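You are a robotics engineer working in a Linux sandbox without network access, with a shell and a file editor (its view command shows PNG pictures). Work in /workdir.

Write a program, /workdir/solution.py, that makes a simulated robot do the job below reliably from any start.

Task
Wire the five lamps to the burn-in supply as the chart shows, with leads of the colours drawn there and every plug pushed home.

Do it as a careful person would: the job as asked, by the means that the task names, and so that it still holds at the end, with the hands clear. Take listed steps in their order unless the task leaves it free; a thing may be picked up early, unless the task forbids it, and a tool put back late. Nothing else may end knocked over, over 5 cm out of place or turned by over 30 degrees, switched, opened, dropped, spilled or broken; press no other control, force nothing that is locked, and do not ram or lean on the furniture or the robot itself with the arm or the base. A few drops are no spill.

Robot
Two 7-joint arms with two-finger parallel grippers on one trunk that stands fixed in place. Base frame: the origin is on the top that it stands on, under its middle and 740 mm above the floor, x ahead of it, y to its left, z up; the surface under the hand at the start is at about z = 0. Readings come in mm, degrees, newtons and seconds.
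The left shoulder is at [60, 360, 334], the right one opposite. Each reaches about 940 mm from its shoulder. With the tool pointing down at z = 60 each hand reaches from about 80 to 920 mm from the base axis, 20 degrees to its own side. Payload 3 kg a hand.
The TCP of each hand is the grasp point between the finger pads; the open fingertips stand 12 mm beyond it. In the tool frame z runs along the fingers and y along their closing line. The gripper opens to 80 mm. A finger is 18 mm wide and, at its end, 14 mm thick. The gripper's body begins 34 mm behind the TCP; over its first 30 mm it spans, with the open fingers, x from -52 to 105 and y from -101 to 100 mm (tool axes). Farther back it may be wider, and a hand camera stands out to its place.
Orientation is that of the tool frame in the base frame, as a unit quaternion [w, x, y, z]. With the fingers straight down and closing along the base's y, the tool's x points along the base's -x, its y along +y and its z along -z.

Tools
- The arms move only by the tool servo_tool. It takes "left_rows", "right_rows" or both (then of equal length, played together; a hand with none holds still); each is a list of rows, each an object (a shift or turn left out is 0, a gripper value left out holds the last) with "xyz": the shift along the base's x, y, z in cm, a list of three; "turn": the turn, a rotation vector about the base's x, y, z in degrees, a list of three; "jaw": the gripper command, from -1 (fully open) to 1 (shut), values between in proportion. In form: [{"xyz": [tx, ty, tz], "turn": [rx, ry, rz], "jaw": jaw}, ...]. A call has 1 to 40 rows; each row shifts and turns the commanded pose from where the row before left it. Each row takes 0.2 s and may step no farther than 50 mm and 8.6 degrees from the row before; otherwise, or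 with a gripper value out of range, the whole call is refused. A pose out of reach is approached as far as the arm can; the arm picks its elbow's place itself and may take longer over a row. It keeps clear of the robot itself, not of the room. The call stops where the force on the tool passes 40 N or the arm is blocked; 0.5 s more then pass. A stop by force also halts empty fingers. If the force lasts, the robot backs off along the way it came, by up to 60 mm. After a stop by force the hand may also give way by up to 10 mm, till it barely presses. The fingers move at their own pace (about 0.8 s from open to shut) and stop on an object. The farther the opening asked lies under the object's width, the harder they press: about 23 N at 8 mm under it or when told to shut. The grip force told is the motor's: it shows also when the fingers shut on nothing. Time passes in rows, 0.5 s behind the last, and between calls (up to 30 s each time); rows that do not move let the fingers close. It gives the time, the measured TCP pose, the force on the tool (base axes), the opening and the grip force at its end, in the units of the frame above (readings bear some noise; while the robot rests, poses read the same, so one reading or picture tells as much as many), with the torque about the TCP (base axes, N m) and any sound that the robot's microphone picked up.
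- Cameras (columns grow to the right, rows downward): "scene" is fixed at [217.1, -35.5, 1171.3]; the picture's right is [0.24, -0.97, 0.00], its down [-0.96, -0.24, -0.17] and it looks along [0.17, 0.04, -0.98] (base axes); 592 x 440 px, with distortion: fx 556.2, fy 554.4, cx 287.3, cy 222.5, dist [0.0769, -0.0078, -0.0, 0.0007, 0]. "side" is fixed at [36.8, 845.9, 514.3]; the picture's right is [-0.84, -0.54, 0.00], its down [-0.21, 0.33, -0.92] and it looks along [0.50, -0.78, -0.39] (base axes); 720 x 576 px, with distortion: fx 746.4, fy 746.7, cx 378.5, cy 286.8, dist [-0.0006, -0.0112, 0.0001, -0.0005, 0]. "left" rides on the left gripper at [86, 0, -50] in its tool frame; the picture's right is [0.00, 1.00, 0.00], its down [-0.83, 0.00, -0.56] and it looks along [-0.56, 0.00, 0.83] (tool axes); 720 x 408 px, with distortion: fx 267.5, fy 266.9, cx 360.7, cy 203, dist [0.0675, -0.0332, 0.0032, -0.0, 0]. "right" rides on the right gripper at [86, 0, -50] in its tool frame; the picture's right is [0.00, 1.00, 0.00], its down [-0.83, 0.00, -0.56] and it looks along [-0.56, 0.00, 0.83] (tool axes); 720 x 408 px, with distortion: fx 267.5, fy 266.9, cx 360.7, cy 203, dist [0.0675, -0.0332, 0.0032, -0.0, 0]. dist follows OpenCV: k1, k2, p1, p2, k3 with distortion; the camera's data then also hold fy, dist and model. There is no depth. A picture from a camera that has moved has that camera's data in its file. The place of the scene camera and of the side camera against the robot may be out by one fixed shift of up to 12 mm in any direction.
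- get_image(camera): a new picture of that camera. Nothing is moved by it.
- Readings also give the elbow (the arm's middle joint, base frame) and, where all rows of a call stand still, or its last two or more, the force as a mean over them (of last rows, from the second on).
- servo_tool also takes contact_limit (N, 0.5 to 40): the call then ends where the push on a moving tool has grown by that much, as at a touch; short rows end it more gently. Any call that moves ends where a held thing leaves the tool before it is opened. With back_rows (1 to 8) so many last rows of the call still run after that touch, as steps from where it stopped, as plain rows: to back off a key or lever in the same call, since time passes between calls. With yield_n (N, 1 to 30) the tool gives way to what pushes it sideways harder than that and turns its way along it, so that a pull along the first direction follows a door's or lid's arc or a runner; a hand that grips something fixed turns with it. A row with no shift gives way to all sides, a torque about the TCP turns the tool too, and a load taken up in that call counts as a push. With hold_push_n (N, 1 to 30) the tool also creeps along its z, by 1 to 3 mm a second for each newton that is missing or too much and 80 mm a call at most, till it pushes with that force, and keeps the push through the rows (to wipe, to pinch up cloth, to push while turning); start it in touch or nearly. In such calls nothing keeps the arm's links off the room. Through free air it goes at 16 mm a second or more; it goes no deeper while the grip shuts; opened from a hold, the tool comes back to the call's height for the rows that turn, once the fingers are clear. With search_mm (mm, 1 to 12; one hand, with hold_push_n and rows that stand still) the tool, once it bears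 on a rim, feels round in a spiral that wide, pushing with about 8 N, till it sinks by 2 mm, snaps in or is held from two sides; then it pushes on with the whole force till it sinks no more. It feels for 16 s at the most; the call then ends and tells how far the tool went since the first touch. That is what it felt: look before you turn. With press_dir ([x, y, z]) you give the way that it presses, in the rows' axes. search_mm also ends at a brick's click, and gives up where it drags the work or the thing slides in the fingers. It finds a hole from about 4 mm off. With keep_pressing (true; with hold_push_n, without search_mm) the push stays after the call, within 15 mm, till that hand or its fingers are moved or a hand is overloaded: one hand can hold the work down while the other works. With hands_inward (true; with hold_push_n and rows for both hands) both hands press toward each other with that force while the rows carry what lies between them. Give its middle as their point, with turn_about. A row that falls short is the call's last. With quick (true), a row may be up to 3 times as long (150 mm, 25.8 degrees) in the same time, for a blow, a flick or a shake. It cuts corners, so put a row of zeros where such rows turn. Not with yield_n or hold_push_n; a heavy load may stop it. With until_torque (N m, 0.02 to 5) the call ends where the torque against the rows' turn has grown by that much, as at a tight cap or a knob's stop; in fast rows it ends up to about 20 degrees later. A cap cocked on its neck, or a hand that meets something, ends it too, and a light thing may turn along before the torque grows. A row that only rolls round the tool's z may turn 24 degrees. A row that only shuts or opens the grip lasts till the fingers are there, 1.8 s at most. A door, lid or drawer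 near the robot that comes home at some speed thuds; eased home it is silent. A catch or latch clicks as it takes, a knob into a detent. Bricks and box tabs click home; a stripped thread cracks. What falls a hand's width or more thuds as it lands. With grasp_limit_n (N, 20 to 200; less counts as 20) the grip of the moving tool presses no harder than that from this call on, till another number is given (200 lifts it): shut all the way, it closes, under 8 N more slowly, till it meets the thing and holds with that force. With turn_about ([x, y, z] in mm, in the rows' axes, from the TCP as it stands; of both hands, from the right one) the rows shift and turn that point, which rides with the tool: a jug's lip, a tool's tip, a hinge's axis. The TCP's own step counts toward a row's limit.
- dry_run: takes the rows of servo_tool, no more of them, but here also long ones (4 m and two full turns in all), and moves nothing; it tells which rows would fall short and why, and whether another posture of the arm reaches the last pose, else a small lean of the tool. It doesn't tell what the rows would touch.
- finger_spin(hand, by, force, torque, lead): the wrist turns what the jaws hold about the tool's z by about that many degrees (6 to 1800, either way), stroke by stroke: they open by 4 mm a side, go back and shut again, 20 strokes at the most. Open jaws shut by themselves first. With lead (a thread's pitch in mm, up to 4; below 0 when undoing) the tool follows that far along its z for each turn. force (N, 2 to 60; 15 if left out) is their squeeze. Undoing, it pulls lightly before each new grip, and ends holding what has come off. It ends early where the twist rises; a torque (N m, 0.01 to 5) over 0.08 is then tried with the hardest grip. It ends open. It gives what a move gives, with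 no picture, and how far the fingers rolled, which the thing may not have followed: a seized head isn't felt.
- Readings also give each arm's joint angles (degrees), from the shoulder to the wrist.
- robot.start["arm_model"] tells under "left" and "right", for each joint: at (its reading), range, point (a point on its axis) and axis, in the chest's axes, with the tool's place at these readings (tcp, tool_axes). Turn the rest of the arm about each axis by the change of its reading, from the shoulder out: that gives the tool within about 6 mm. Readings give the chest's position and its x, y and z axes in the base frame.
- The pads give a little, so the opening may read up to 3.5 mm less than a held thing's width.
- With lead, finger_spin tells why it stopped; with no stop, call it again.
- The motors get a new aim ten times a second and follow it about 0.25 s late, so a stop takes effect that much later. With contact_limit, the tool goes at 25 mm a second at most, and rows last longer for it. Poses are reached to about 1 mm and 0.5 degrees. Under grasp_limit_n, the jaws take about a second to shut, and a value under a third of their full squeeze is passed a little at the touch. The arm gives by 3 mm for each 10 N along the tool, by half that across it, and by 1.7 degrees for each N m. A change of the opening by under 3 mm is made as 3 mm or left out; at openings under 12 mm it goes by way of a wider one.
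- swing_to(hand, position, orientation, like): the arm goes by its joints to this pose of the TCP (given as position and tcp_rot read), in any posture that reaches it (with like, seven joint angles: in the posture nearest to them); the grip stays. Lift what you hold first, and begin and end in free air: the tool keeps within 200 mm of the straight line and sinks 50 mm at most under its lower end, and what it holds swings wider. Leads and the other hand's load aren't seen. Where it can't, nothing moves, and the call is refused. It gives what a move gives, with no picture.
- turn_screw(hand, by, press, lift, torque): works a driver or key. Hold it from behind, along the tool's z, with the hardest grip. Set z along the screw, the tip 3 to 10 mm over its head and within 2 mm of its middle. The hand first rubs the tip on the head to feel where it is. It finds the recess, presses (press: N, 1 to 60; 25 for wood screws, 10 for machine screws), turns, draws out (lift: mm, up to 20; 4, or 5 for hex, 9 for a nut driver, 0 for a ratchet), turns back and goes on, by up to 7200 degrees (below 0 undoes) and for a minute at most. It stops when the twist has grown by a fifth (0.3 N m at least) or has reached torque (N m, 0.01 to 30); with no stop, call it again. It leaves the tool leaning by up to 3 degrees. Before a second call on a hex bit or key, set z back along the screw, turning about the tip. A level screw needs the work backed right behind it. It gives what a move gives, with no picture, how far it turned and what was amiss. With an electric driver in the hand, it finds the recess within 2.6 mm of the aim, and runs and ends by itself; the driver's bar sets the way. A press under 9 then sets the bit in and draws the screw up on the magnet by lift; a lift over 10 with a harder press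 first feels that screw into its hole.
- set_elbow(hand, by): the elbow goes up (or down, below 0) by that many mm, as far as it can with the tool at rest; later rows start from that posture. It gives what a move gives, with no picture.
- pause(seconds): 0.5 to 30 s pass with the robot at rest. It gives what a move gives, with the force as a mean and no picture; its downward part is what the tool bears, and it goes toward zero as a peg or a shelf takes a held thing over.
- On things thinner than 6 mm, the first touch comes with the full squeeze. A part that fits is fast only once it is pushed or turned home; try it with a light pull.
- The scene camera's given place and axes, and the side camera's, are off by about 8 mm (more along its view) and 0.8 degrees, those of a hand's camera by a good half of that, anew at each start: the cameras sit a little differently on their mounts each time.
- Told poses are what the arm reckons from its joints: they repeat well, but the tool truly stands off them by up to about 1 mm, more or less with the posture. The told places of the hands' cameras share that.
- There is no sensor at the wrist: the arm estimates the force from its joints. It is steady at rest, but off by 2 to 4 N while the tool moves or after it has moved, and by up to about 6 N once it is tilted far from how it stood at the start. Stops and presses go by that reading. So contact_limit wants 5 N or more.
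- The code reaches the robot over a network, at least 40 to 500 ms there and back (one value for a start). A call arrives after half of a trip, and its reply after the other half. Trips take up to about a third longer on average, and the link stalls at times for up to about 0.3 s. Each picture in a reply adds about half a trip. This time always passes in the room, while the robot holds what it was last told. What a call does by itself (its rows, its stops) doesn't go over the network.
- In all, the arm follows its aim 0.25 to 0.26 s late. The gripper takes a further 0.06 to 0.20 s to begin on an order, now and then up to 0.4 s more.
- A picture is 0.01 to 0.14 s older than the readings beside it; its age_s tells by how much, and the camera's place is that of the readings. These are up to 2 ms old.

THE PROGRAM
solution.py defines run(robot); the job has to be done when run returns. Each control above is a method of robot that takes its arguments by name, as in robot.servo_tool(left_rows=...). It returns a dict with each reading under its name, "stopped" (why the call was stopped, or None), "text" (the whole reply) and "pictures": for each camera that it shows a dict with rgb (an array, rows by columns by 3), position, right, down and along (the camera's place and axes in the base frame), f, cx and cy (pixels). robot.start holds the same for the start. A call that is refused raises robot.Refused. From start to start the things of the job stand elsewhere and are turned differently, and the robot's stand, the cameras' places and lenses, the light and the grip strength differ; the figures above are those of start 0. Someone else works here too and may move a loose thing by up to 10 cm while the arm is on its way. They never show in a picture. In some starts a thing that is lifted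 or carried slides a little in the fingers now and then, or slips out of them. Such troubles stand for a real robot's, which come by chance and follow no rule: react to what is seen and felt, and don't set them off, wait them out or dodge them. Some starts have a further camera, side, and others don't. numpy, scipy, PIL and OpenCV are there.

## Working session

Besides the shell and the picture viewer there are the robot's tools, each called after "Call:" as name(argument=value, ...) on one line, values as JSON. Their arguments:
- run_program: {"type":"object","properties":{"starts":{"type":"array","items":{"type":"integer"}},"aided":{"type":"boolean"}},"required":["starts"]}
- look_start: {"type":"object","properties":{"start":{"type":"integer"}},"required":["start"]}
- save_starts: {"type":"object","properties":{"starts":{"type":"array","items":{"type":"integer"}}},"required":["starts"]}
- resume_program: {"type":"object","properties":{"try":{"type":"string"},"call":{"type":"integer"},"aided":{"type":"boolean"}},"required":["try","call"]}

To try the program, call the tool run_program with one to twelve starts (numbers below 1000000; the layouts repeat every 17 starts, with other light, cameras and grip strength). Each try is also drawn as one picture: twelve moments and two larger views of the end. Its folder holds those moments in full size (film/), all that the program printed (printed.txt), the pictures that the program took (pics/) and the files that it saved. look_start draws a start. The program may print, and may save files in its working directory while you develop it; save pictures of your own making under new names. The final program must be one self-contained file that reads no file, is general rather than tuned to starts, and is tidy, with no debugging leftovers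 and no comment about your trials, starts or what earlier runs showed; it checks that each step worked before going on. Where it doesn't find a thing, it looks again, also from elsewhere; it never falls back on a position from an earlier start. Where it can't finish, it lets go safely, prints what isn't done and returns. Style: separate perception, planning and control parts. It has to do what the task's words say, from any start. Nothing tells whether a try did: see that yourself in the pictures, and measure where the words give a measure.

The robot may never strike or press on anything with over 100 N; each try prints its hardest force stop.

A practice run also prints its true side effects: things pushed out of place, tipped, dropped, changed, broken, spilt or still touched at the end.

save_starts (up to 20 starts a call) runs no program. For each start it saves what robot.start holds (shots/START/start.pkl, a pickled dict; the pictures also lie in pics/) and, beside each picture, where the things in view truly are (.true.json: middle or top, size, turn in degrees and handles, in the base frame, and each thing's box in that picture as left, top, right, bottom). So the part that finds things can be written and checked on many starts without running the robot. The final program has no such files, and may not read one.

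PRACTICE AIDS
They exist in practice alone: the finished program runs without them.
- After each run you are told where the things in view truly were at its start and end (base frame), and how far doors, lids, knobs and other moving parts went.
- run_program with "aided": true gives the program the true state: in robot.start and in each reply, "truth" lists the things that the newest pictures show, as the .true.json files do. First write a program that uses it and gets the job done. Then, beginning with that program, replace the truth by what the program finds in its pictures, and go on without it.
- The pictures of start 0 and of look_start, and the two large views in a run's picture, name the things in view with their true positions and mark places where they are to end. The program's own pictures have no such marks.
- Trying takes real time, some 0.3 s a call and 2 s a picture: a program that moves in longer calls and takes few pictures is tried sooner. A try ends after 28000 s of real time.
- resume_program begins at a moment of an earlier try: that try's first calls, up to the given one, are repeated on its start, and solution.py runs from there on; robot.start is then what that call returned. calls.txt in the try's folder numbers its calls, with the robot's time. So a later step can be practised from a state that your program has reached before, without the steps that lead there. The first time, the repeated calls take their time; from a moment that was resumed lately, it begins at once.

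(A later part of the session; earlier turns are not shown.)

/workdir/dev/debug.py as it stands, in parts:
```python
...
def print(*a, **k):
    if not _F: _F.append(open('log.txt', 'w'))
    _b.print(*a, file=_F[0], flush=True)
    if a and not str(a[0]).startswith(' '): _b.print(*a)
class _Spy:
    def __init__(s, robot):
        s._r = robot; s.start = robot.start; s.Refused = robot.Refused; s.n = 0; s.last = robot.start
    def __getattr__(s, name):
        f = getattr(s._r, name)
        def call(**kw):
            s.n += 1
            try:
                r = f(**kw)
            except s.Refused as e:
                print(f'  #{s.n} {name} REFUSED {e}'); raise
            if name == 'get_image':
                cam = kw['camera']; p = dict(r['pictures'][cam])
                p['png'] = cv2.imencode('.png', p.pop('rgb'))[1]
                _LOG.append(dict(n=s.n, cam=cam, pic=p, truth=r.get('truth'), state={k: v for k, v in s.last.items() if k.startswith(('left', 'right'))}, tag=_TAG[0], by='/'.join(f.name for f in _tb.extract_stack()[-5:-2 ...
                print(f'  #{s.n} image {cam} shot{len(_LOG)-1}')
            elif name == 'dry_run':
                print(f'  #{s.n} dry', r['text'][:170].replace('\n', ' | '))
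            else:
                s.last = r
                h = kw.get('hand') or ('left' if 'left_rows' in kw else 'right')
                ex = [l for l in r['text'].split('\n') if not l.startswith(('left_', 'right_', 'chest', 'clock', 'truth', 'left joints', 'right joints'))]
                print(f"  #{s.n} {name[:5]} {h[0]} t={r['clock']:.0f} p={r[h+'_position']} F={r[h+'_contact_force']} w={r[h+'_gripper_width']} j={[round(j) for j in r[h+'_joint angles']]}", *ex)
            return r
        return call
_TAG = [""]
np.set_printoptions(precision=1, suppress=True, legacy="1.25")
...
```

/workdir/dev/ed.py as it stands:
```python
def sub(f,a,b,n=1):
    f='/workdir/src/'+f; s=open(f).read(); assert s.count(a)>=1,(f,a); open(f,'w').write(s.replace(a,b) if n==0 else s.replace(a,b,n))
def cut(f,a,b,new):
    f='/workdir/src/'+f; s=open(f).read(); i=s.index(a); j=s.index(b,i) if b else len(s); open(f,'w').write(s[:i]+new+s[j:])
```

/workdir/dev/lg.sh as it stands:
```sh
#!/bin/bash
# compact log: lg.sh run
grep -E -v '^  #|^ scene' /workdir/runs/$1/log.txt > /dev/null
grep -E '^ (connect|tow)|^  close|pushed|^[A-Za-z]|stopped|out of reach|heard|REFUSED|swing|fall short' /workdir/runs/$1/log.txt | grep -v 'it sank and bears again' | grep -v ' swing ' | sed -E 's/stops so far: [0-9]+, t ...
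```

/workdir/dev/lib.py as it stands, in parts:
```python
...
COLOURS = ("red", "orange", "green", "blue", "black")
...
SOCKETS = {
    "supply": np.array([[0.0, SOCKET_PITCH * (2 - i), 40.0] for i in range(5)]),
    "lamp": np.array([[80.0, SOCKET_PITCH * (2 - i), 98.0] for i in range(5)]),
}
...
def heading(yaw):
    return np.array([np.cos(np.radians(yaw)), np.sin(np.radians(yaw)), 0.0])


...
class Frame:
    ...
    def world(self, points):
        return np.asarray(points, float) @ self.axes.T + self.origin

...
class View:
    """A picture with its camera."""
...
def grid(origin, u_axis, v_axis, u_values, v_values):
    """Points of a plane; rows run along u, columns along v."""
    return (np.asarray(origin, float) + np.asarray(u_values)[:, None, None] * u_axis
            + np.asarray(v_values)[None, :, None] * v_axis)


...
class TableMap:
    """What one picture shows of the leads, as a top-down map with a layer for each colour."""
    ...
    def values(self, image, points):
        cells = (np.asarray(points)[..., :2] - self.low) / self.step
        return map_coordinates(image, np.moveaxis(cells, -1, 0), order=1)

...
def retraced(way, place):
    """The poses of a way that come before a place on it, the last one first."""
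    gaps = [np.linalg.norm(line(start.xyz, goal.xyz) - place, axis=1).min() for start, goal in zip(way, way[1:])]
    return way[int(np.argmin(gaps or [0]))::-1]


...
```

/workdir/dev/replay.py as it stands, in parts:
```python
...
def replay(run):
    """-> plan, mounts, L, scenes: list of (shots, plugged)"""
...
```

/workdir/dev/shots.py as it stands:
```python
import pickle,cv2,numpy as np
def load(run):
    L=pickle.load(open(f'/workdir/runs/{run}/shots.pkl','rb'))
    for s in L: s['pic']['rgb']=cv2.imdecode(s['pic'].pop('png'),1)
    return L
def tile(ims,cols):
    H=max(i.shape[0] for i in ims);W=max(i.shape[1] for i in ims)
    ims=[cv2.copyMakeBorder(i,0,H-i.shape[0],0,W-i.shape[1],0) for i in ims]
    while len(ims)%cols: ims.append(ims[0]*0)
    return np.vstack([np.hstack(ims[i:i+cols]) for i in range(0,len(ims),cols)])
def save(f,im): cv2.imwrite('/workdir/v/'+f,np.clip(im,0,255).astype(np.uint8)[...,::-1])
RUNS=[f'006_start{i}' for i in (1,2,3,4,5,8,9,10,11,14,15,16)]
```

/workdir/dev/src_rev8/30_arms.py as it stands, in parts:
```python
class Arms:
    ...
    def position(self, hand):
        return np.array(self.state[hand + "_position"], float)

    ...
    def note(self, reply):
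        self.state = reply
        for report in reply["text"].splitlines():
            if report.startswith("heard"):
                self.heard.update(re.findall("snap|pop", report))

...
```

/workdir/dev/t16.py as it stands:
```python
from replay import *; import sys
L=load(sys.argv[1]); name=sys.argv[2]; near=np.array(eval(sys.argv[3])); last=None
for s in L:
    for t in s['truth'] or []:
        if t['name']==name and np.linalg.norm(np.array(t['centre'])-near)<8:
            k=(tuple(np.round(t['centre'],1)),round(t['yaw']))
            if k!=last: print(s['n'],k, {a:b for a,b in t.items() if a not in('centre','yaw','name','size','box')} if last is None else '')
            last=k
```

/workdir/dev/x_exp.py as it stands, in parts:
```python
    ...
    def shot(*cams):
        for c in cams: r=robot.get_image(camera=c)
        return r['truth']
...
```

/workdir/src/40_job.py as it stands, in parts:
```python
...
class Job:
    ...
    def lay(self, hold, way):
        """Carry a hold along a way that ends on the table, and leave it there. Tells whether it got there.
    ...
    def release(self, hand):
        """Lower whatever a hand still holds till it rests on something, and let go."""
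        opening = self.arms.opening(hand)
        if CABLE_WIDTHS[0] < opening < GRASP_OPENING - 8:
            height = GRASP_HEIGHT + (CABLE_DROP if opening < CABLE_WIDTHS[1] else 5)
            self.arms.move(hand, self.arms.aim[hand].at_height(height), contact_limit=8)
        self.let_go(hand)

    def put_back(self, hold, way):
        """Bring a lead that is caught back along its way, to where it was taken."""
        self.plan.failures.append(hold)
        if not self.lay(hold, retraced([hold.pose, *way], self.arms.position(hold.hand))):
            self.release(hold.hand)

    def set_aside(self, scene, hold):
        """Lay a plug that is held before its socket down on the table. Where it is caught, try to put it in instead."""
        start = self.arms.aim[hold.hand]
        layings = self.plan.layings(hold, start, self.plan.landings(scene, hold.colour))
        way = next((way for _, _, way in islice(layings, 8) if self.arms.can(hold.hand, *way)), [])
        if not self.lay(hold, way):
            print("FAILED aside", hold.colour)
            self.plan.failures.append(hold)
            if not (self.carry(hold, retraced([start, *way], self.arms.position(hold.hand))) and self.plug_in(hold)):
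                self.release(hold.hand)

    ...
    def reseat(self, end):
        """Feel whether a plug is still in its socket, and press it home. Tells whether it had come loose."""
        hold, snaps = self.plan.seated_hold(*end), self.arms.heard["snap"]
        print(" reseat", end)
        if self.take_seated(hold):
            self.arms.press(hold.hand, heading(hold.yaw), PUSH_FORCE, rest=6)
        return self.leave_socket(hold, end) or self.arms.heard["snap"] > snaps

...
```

Call:
resume_program(try="027_start43", call=319, aided=true)

```text
start 43: the program ran to its end; ended at 2083 s after 242 calls; force stops 0; side effects: none; picture: runs/030_start43/film.png
truly, at the start (base frame, mm): red lead middle [311.0, 131.0, 3.0]; red plug middle [429.0, 106.0, 7.0], turned -112.0 degrees; red plug middle [412.0, 66.0, 7.0], turned -112.0 degrees; blue lead middle [253.0, 204.0, 3.0]; blue plug middle [369.0, 231.0, 7.0], turned -87.0 degrees; blue plug middle [372.0, 188.0, 7.0], turned -90.0 degrees; green lead middle [429.0, -466.0, 3.0]; green plug middle [525.0, -466.0, 7.0], turned -68.0 degrees; green plug middle [542.0, -506.0, 7.0], turned -68.0 degrees; black lead middle [252.0, 275.0, 3.0]; black plug middle [366.0, 313.0, 7.0], turned -82.0 degrees; black plug middle [372.0, 270.0, 7.0], turned -82.0 degrees; orange lead middle [329.0, -526.0, 3.0]; orange plug middle [444.0, -489.0, 7.0], turned -83.0 degrees; orange plug middle [449.0, -533.0, 7.0], turned -83.0 degrees; wiring chart middle [636.0, 228.0, 133.0], turned -81.0 degrees
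truly, at the end (base frame, mm): red lead middle [284.0, -96.0, 45.0]; red plug middle [396.0, -85.0, 98.0], turned 90.0 degrees; red plug middle [316.0, -20.0, 40.0], turned -90.0 degrees; blue lead middle [265.0, -21.0, 34.0]; blue plug middle [396.0, -20.0, 98.0], turned 172.0 degrees; blue plug middle [315.0, -84.0, 39.0], turned -93.0 degrees; green lead middle [284.0, -203.0, 83.0]; green plug middle [396.0, -280.0, 98.0], turned -90.0 degrees; green plug middle [316.0, -150.0, 40.0], turned -89.0 degrees; black lead middle [272.0, -133.0, 54.0]; black plug middle [316.0, -215.0, 40.0], turned -90.0 degrees; black plug middle [395.0, -150.0, 97.0], turned -16.0 degrees; orange lead middle [315.0, -260.0, 111.0]; orange plug middle [316.0, -280.0, 40.0], turned -90.0 degrees; orange plug middle [396.0, -215.0, 98.0], turned -90.0 degrees
UNPLUG ('orange', 'lamp')
UNPLUG ('green', 'supply')
REGRIP
FAILED push green
FAILED aside green
inspect 0 [0.61, 1.0, 1.0, 1.0, 1.0, 0.73, 1.0, 1.0, 1.0, 1.0]
done in 6
real time 616 cpu 21
```

```bash
cd /workdir/dev; python3 t16.py 029_start55 'black plug' '(366,-115,40)' | cut -c1-150; ./lg.sh 029_start55 120 | grep -v "^ close '" | grep -v 'set_e\|heard: snap\|pushed again\|p=\[[^]]*, 1[0-9]\.[0-9]\] ' | tail -32; python3 - <<'EOF'
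from shots import *
L=load('029_start55'); print([(k,s['n']) for k,s in enumerate(L) if 'inspect' in s['by']], len(L))
a=L[-1]['pic']['rgb'][::-1,::-1]; save('a.png',cv2.resize(a,None,fx=2,fy=2,interpolation=cv2.INTER_CUBIC))
EOF
```

```text
2 ((366.0, -115.0, 40.0), -90) {'tilt': 90, 'foot_top_z': [33.0, 47.0]}
59 ((365.0, -116.0, 40.0), -88) 
304 ((366.0, -115.0, 40.0), 90) 
474 ((365.0, -115.0, 41.0), 91) 
545 ((365.0, -115.0, 40.0), 91) 
700 ((363.0, -116.0, 41.0), 92) 
737 ((363.0, -116.0, 40.0), 92) 
743 ((363.0, -116.0, 40.0), 91) 
MISSED orange False
 tow 'orange', 'right', ([269.1, -79.6, 14.7]), yaw=46.7, pitch=-15.0), cost=4.7, yaw=46.7, ahead=55.0) ([202.3, 63.3, 7
MISSED orange False
 tow 'orange', 'left', ([268.3, -80.4, 14.9]), yaw=-132.4, pitch=18.0), cost=7.0, yaw=227.5, ahead=-55.0) ([202.3, 63.3,
MISSED orange False
UNPLUG ('black', 'lamp')
 #428 servo r t=2666 p=[414.6, -49.8, 105.5] w=13.0 j=[-77, -24, 123, 140, 40, 32, 13] heard: pop
UNPLUG ('green', 'supply')
 #464 servo r t=2783 p=[334.2, -49.9, 47.3] w=13.0 j=[-62, -36, 123, 146, 69, 32, 1] heard: pop
 connect 'green', 'right', ([ 501.9, -392.1, 14.5]), yaw=18.0), cost=0.5, yaw=18.0) supply [197.3 202. 7. ]
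 pushed green right [ 2.6 0.3 -1.4] 1
 connect 'green', 'right', ([207.3, 162.2, 14.5]), yaw=115.7), cost=0.6, yaw=115.7) lamp None
 pushed green right [ 2.6 0.5 -4.3] 1
 connect 'black', 'right', ([ 389.9, -397.2, 14.5]), yaw=-69.9), cost=0.3, yaw=-69.9) lamp None
 pushed black right [ 1. 0.8 -3.5] 1
UNPLUG ('black', 'lamp')
 #582 servo r t=3253 p=[413.9, -49.9, 105.7] w=13.0 j=[-77, -24, 123, 141, 40, 32, 13] heard: pop
UNPLUG ('orange', 'supply')
 #619 servo l t=3370 p=[336.2, -179.2, 47.3] w=12.7 j=[23, 46, 41, 111, -46, 41, 92] heard: pop
 connect 'orange', 'right', ([200.5, 156.5, 14.5]), yaw=239.5), cost=1.1, yaw=-120.4) supply [ 430.1 -507.7 7. ]
 pushed orange right [ 0.6 -0.1 -2. ] 1
 connect 'orange', 'right', ([ 391.5, -429.5, 14.5]), yaw=-50.7), cost=0.5, yaw=-50.7) lamp None
 pushed orange right [1.9 0.3 0.8] 1
 tow 'black', 'left', ([ 236.1, -195.9, 13. ]), yaw=-124.6), cost=1.8, yaw=235.3, ahead=-49.0) ([188. , 69.7, 7. ]), yaw
 #695 servo l t=3698 p=[223.0, -65.9, 108.3] w=2.6 j=[16, 16, 49, 145, -28, 27, -12] stopped in row 8 (left hand): the f
FAILED lay black
 tow 'black', 'left', ([ 244.2, -215.9, 13. ]), yaw=-105.3), cost=2.4, yaw=254.6, ahead=-91.0) ([ 383.8, -350.6, 7. ]), 
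 connect 'black', 'right', ([ 360. , -329. , 14.5]), yaw=-31.8), cost=1.4, yaw=-31.8) lamp None
 pushed black right [0.5 0.5 1. ] 1
inspect 0 [1.0, 0.6, 1.0, 1.0, 1.0, 1.0, 1.0, 1.0, 1.0, 0.5]
done in 30
real time 1359 cpu 107
[(41, 172), (193, 743)] 194
```

View /workdir/v/a.png

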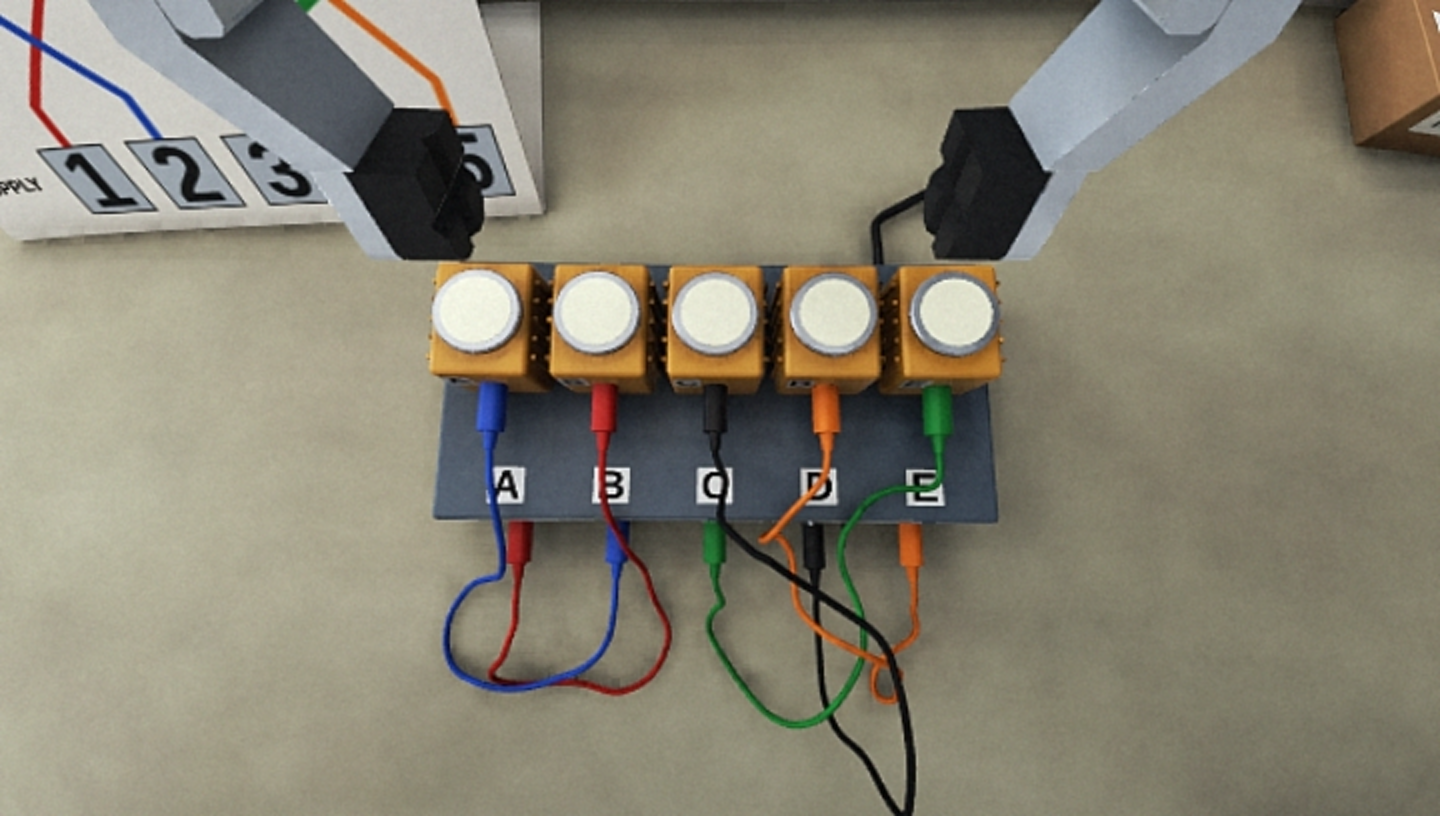

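```bash
cd /workdir/dev; cat > t33.py <<'EOF'
# cache of inspect shots with calibration and truth
from replay import *; import sys,pickle,os
out=[]
def base(run):
    plan,m,L,scene,n=replay(run); return plan,m,L
for a in sys.argv[1:]:
    run,_,src=a.partition(':')
    try: plan,m,L=base(src or run)
    except Exception as e: print(run,e); continue
    if src: L=load(run)
    for s in L:
        if 'inspect' in s['by'].split('/')[-2:]: out.append((run,s['n'],s['pic'],m[s['cam']],plan.supplies[s['cam']],plan.wiring,[t for t in s['truth'] if t['name'].endswith('plug')]))
pickle.dump(out,open('/tmp/insp.pkl','wb')); print(len(out))
EOF
python3 t33.py $(ls ../runs | grep -E '^(027|018|015)_') 028_start55:027_start55 029_start55:027_start55 030_start43:027_start43
cat > t34.py <<'EOF'
from lib import *; import pickle
D=pickle.load(open('/tmp/insp.pkl','rb')); R=[]
def standout(view,supply,row,index,colour):
    socket=SOCKETS[row][index]; middle=supply.world([-40,0,0])
    table=TableMap(view, middle-[160,220,0], middle+[160,220,0],1.0,[],socket[2])
    along=np.arange(14.0,38.0,0.5)
    v=table.values(table.shadowless[colour],supply.world(grid(socket,-heading(0),heading(90),along,np.arange(-9.0,9.1))))
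    w=v.sum(1); k=8
    step=np.convolve(w,np.r_[-np.ones(k),np.ones(k)]/k,'valid'); i=step.argmax()
    return along[i+k]-0.25-26, step[i]
for run,n,pic,mount,sup,wiring,T in D:
    view=View(pic,mount); r=[]
    for c in COLOURS:
        s=sup.world(SOCKETS['supply'][wiring[c]['supply']]-[14,0,0])
        t=[t for t in T if t['name']==c+' plug' and np.linalg.norm(np.array(t['centre'])-s)<8]
        if t:
            home=366 if s[0]>340 else 316
            d,q=standout(view,sup,'supply',wiring[c]['supply'],c); r.append((c,home-t[0]['centre'][0],d,q))
    if r:
        med=np.median([x[2] for x in r]); R+=[(run,n,*x,med) for x in r]
for tr in (-1,0,1,2,3,4):
    a=np.array([(x[4],x[4]-x[6],x[5]) for x in R if x[3]==tr])
    if len(a): print(tr,len(a),np.percentile(a,[0,5,25,50,75,95,100],axis=0).T.round(1).tolist())
for x in R:
    if x[3]>=2 or x[4]-x[6]>1.4: print(x[0],x[1],x[2],x[3],round(x[4],1),round(x[4]-x[6],1),round(float(x[5]),1))
EOF
python3 t34.py
```

```text
49
0 205 [[-8.2, 0.4, 1.8, 2.2, 2.8, 4.6, 7.8], [-11.0, -2.0, -0.5, 0.0, 0.0, 1.9, 5.5], [1.7, 2.9, 4.5, 5.0, 5.5, 7.8, 10.8]]
1 31 [[-6.8, 1.5, 2.2, 2.8, 3.5, 5.0, 7.8], [-8.5, -0.5, 0.0, 0.2, 0.8, 2.5, 6.5], [3.6, 4.2, 4.8, 5.4, 6.0, 7.6, 11.4]]
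2 2 [[2.8, 2.9, 3.6, 4.5, 5.4, 6.1, 6.2], [0.0, 0.2, 0.8, 1.5, 2.2, 2.8, 3.0], [6.0, 6.0, 6.2, 6.4, 6.6, 6.8, 6.9]]
3 1 [[5.2, 5.2, 5.2, 5.2, 5.2, 5.2, 5.2], [2.5, 2.5, 2.5, 2.5, 2.5, 2.5, 2.5], [5.9, 5.9, 5.9, 5.9, 5.9, 5.9, 5.9]]
015_start17 266 orange 0.0 3.2 1.5 3.5
015_start17 266 blue 0.0 3.8 2.0 6.6
015_start19 326 red 0.0 5.8 4.0 10.1
015_start19 326 orange 0.0 5.8 4.0 6.0
015_start23 355 orange 0.0 5.8 3.0 7.9
015_start23 355 black 2.0 2.8 0.0 6.9
015_start30 304 orange 0.0 4.8 1.5 8.1
015_start30 304 blue 0.0 7.8 4.5 4.0
015_start33 287 blue 0.0 5.8 2.0 9.6
018_start18 393 orange 1.0 3.8 1.5 6.0
018_start18 564 orange 1.0 5.8 3.0 7.2
018_start21 301 black 0.0 3.2 1.5 7.2
018_start21 621 orange 1.0 7.8 6.5 7.0
018_start21 648 orange 2.0 6.2 3.0 6.0
018_start24 404 orange 1.0 4.2 2.0 4.9
018_start25 284 orange 0.0 5.2 3.0 7.5
018_start27 288 red 0.0 7.8 5.0 8.0
018_start27 536 blue 0.0 4.8 2.0 7.5
027_start49 380 green 0.0 7.8 5.5 6.3
027_start52 311 orange 0.0 6.2 4.0 2.8
027_start56 294 orange 0.0 3.8 1.5 5.9
029_start55 743 black 3.0 5.2 2.5 5.9
030_start43 192 blue 1.0 4.2 1.5 3.6
```

```bash
cd /workdir/dev; cat > t35.py <<'EOF'
import pickle,re,sys,numpy as np
for run in sys.argv[1:]:
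    try: L=pickle.load(open(f'/workdir/runs/{run}/shots.pkl','rb'))
    except Exception: continue
    log=open(f'/workdir/runs/{run}/log.txt').read().split('\n'); last={}; act=''; ev=[]
    for l in log:
        if l.startswith((' connect',' tow','UNPLUG',' reseat')): act=' '.join(re.findall(r"connect|tow|UNPLUG|reseat|red|blue|green|black|orange|lamp|supply",l)[:4]); ev=[]
        if l.startswith(('FAILED','MISSED')): ev.append(l[:12])
        m=re.search(r'shot(\d+)',l)
        if not m: continue
        for t in L[int(m[1])]['truth'] or []:
            x,y,z=t['centre']
            if t['name'].endswith('plug') and abs(z-40)<2.5 and (311<=x<=317 or 361<=x<=367) and L[int(m[1])]['by'].count('survey')+L[int(m[1])]['by'].count('inspect'):
                out=(366 if x>340 else 316)-x; c=t['name']
                if out>=2 and out!=last.get(c) : print(run,L[int(m[1])]['n'],c,last.get(c),'->',out,'after',act,ev)
                last[c]=out
EOF
python3 t35.py $(ls ../runs | grep -E '^(01[3-8]|02[7-9]|030)_')
```

```text
013_start1 230 blue plug None -> 2.0 after connect blue blue supply []
015_start23 330 black plug 0.0 -> 2.0 after connect red red lamp ['FAILED push ']
015_start28 266 blue plug 0.0 -> 3.0 after tow blue []
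018_start21 648 orange plug 1.0 -> 2.0 after reseat orange supply []
018_start26 562 green plug 0.0 -> 4.0 after tow orange ['FAILED lay o']
018_start27 298 red plug 0.0 -> 3.0 after reseat red supply []
018_start27 406 red plug 3.0 -> 4.0 after UNPLUG red lamp []
029_start55 700 black plug 1.0 -> 3.0 after tow black ['FAILED lay b']
```

```bash
cd /workdir; cat > /tmp/e.py <<'EOF'
exec(open('/workdir/dev/ed.py').read())
cut('40_job.py','    def put_back(','    def set_aside','''    def put_back(self, hold, way):
        """Bring a lead that is caught back along its way, and press home the plug that it has tugged at."""
        tugged = "force" in (self.arms.state["stopped"] or "")
        self.plan.failures.append(hold)
        if not self.lay(hold, retraced([hold.pose, *way], self.arms.position(hold.hand))):
            self.release(hold.hand)
        if tugged and (hold.colour, "supply") in self.plan.plugged:
            self.reseat((hold.colour, "supply"))

''')
sub('30_arms.py','''                self.heard.update(''','''                self.heard.update(''')
EOF
python3 /tmp/e.py; sed -i 's/print(f"  #{s.n} {name\[:5\]}/print(*(["  STOPPED", repr(r["stopped"])] if r["stopped"] and "sank" not in r["stopped"] else [" "])) if 0 else print(f"  #{s.n} {name[:5]}/' dev/debug.py; git diff --stat 2>/dev/null | tail -1; python3 - <<'EOF'
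s=open('/workdir/dev/debug.py').read()
s=s.replace('print(*(["  STOPPED", repr(r["stopped"])] if r["stopped"] and "sank" not in r["stopped"] else [" "])) if 0 else ','')
s=s.replace("                s.last = r\n","                s.last = r\n                if r['stopped'] and r['stopped'] not in _SEEN: _SEEN.add(r['stopped']); print('  STOPPED', repr(r['stopped']))\n").replace('_TAG = [""]','_TAG = [""]; _SEEN = set()')
open('/workdir/dev/debug.py','w').write(s)
EOF
dev/build.sh dev/debug.py
```

```text
(no output)
```

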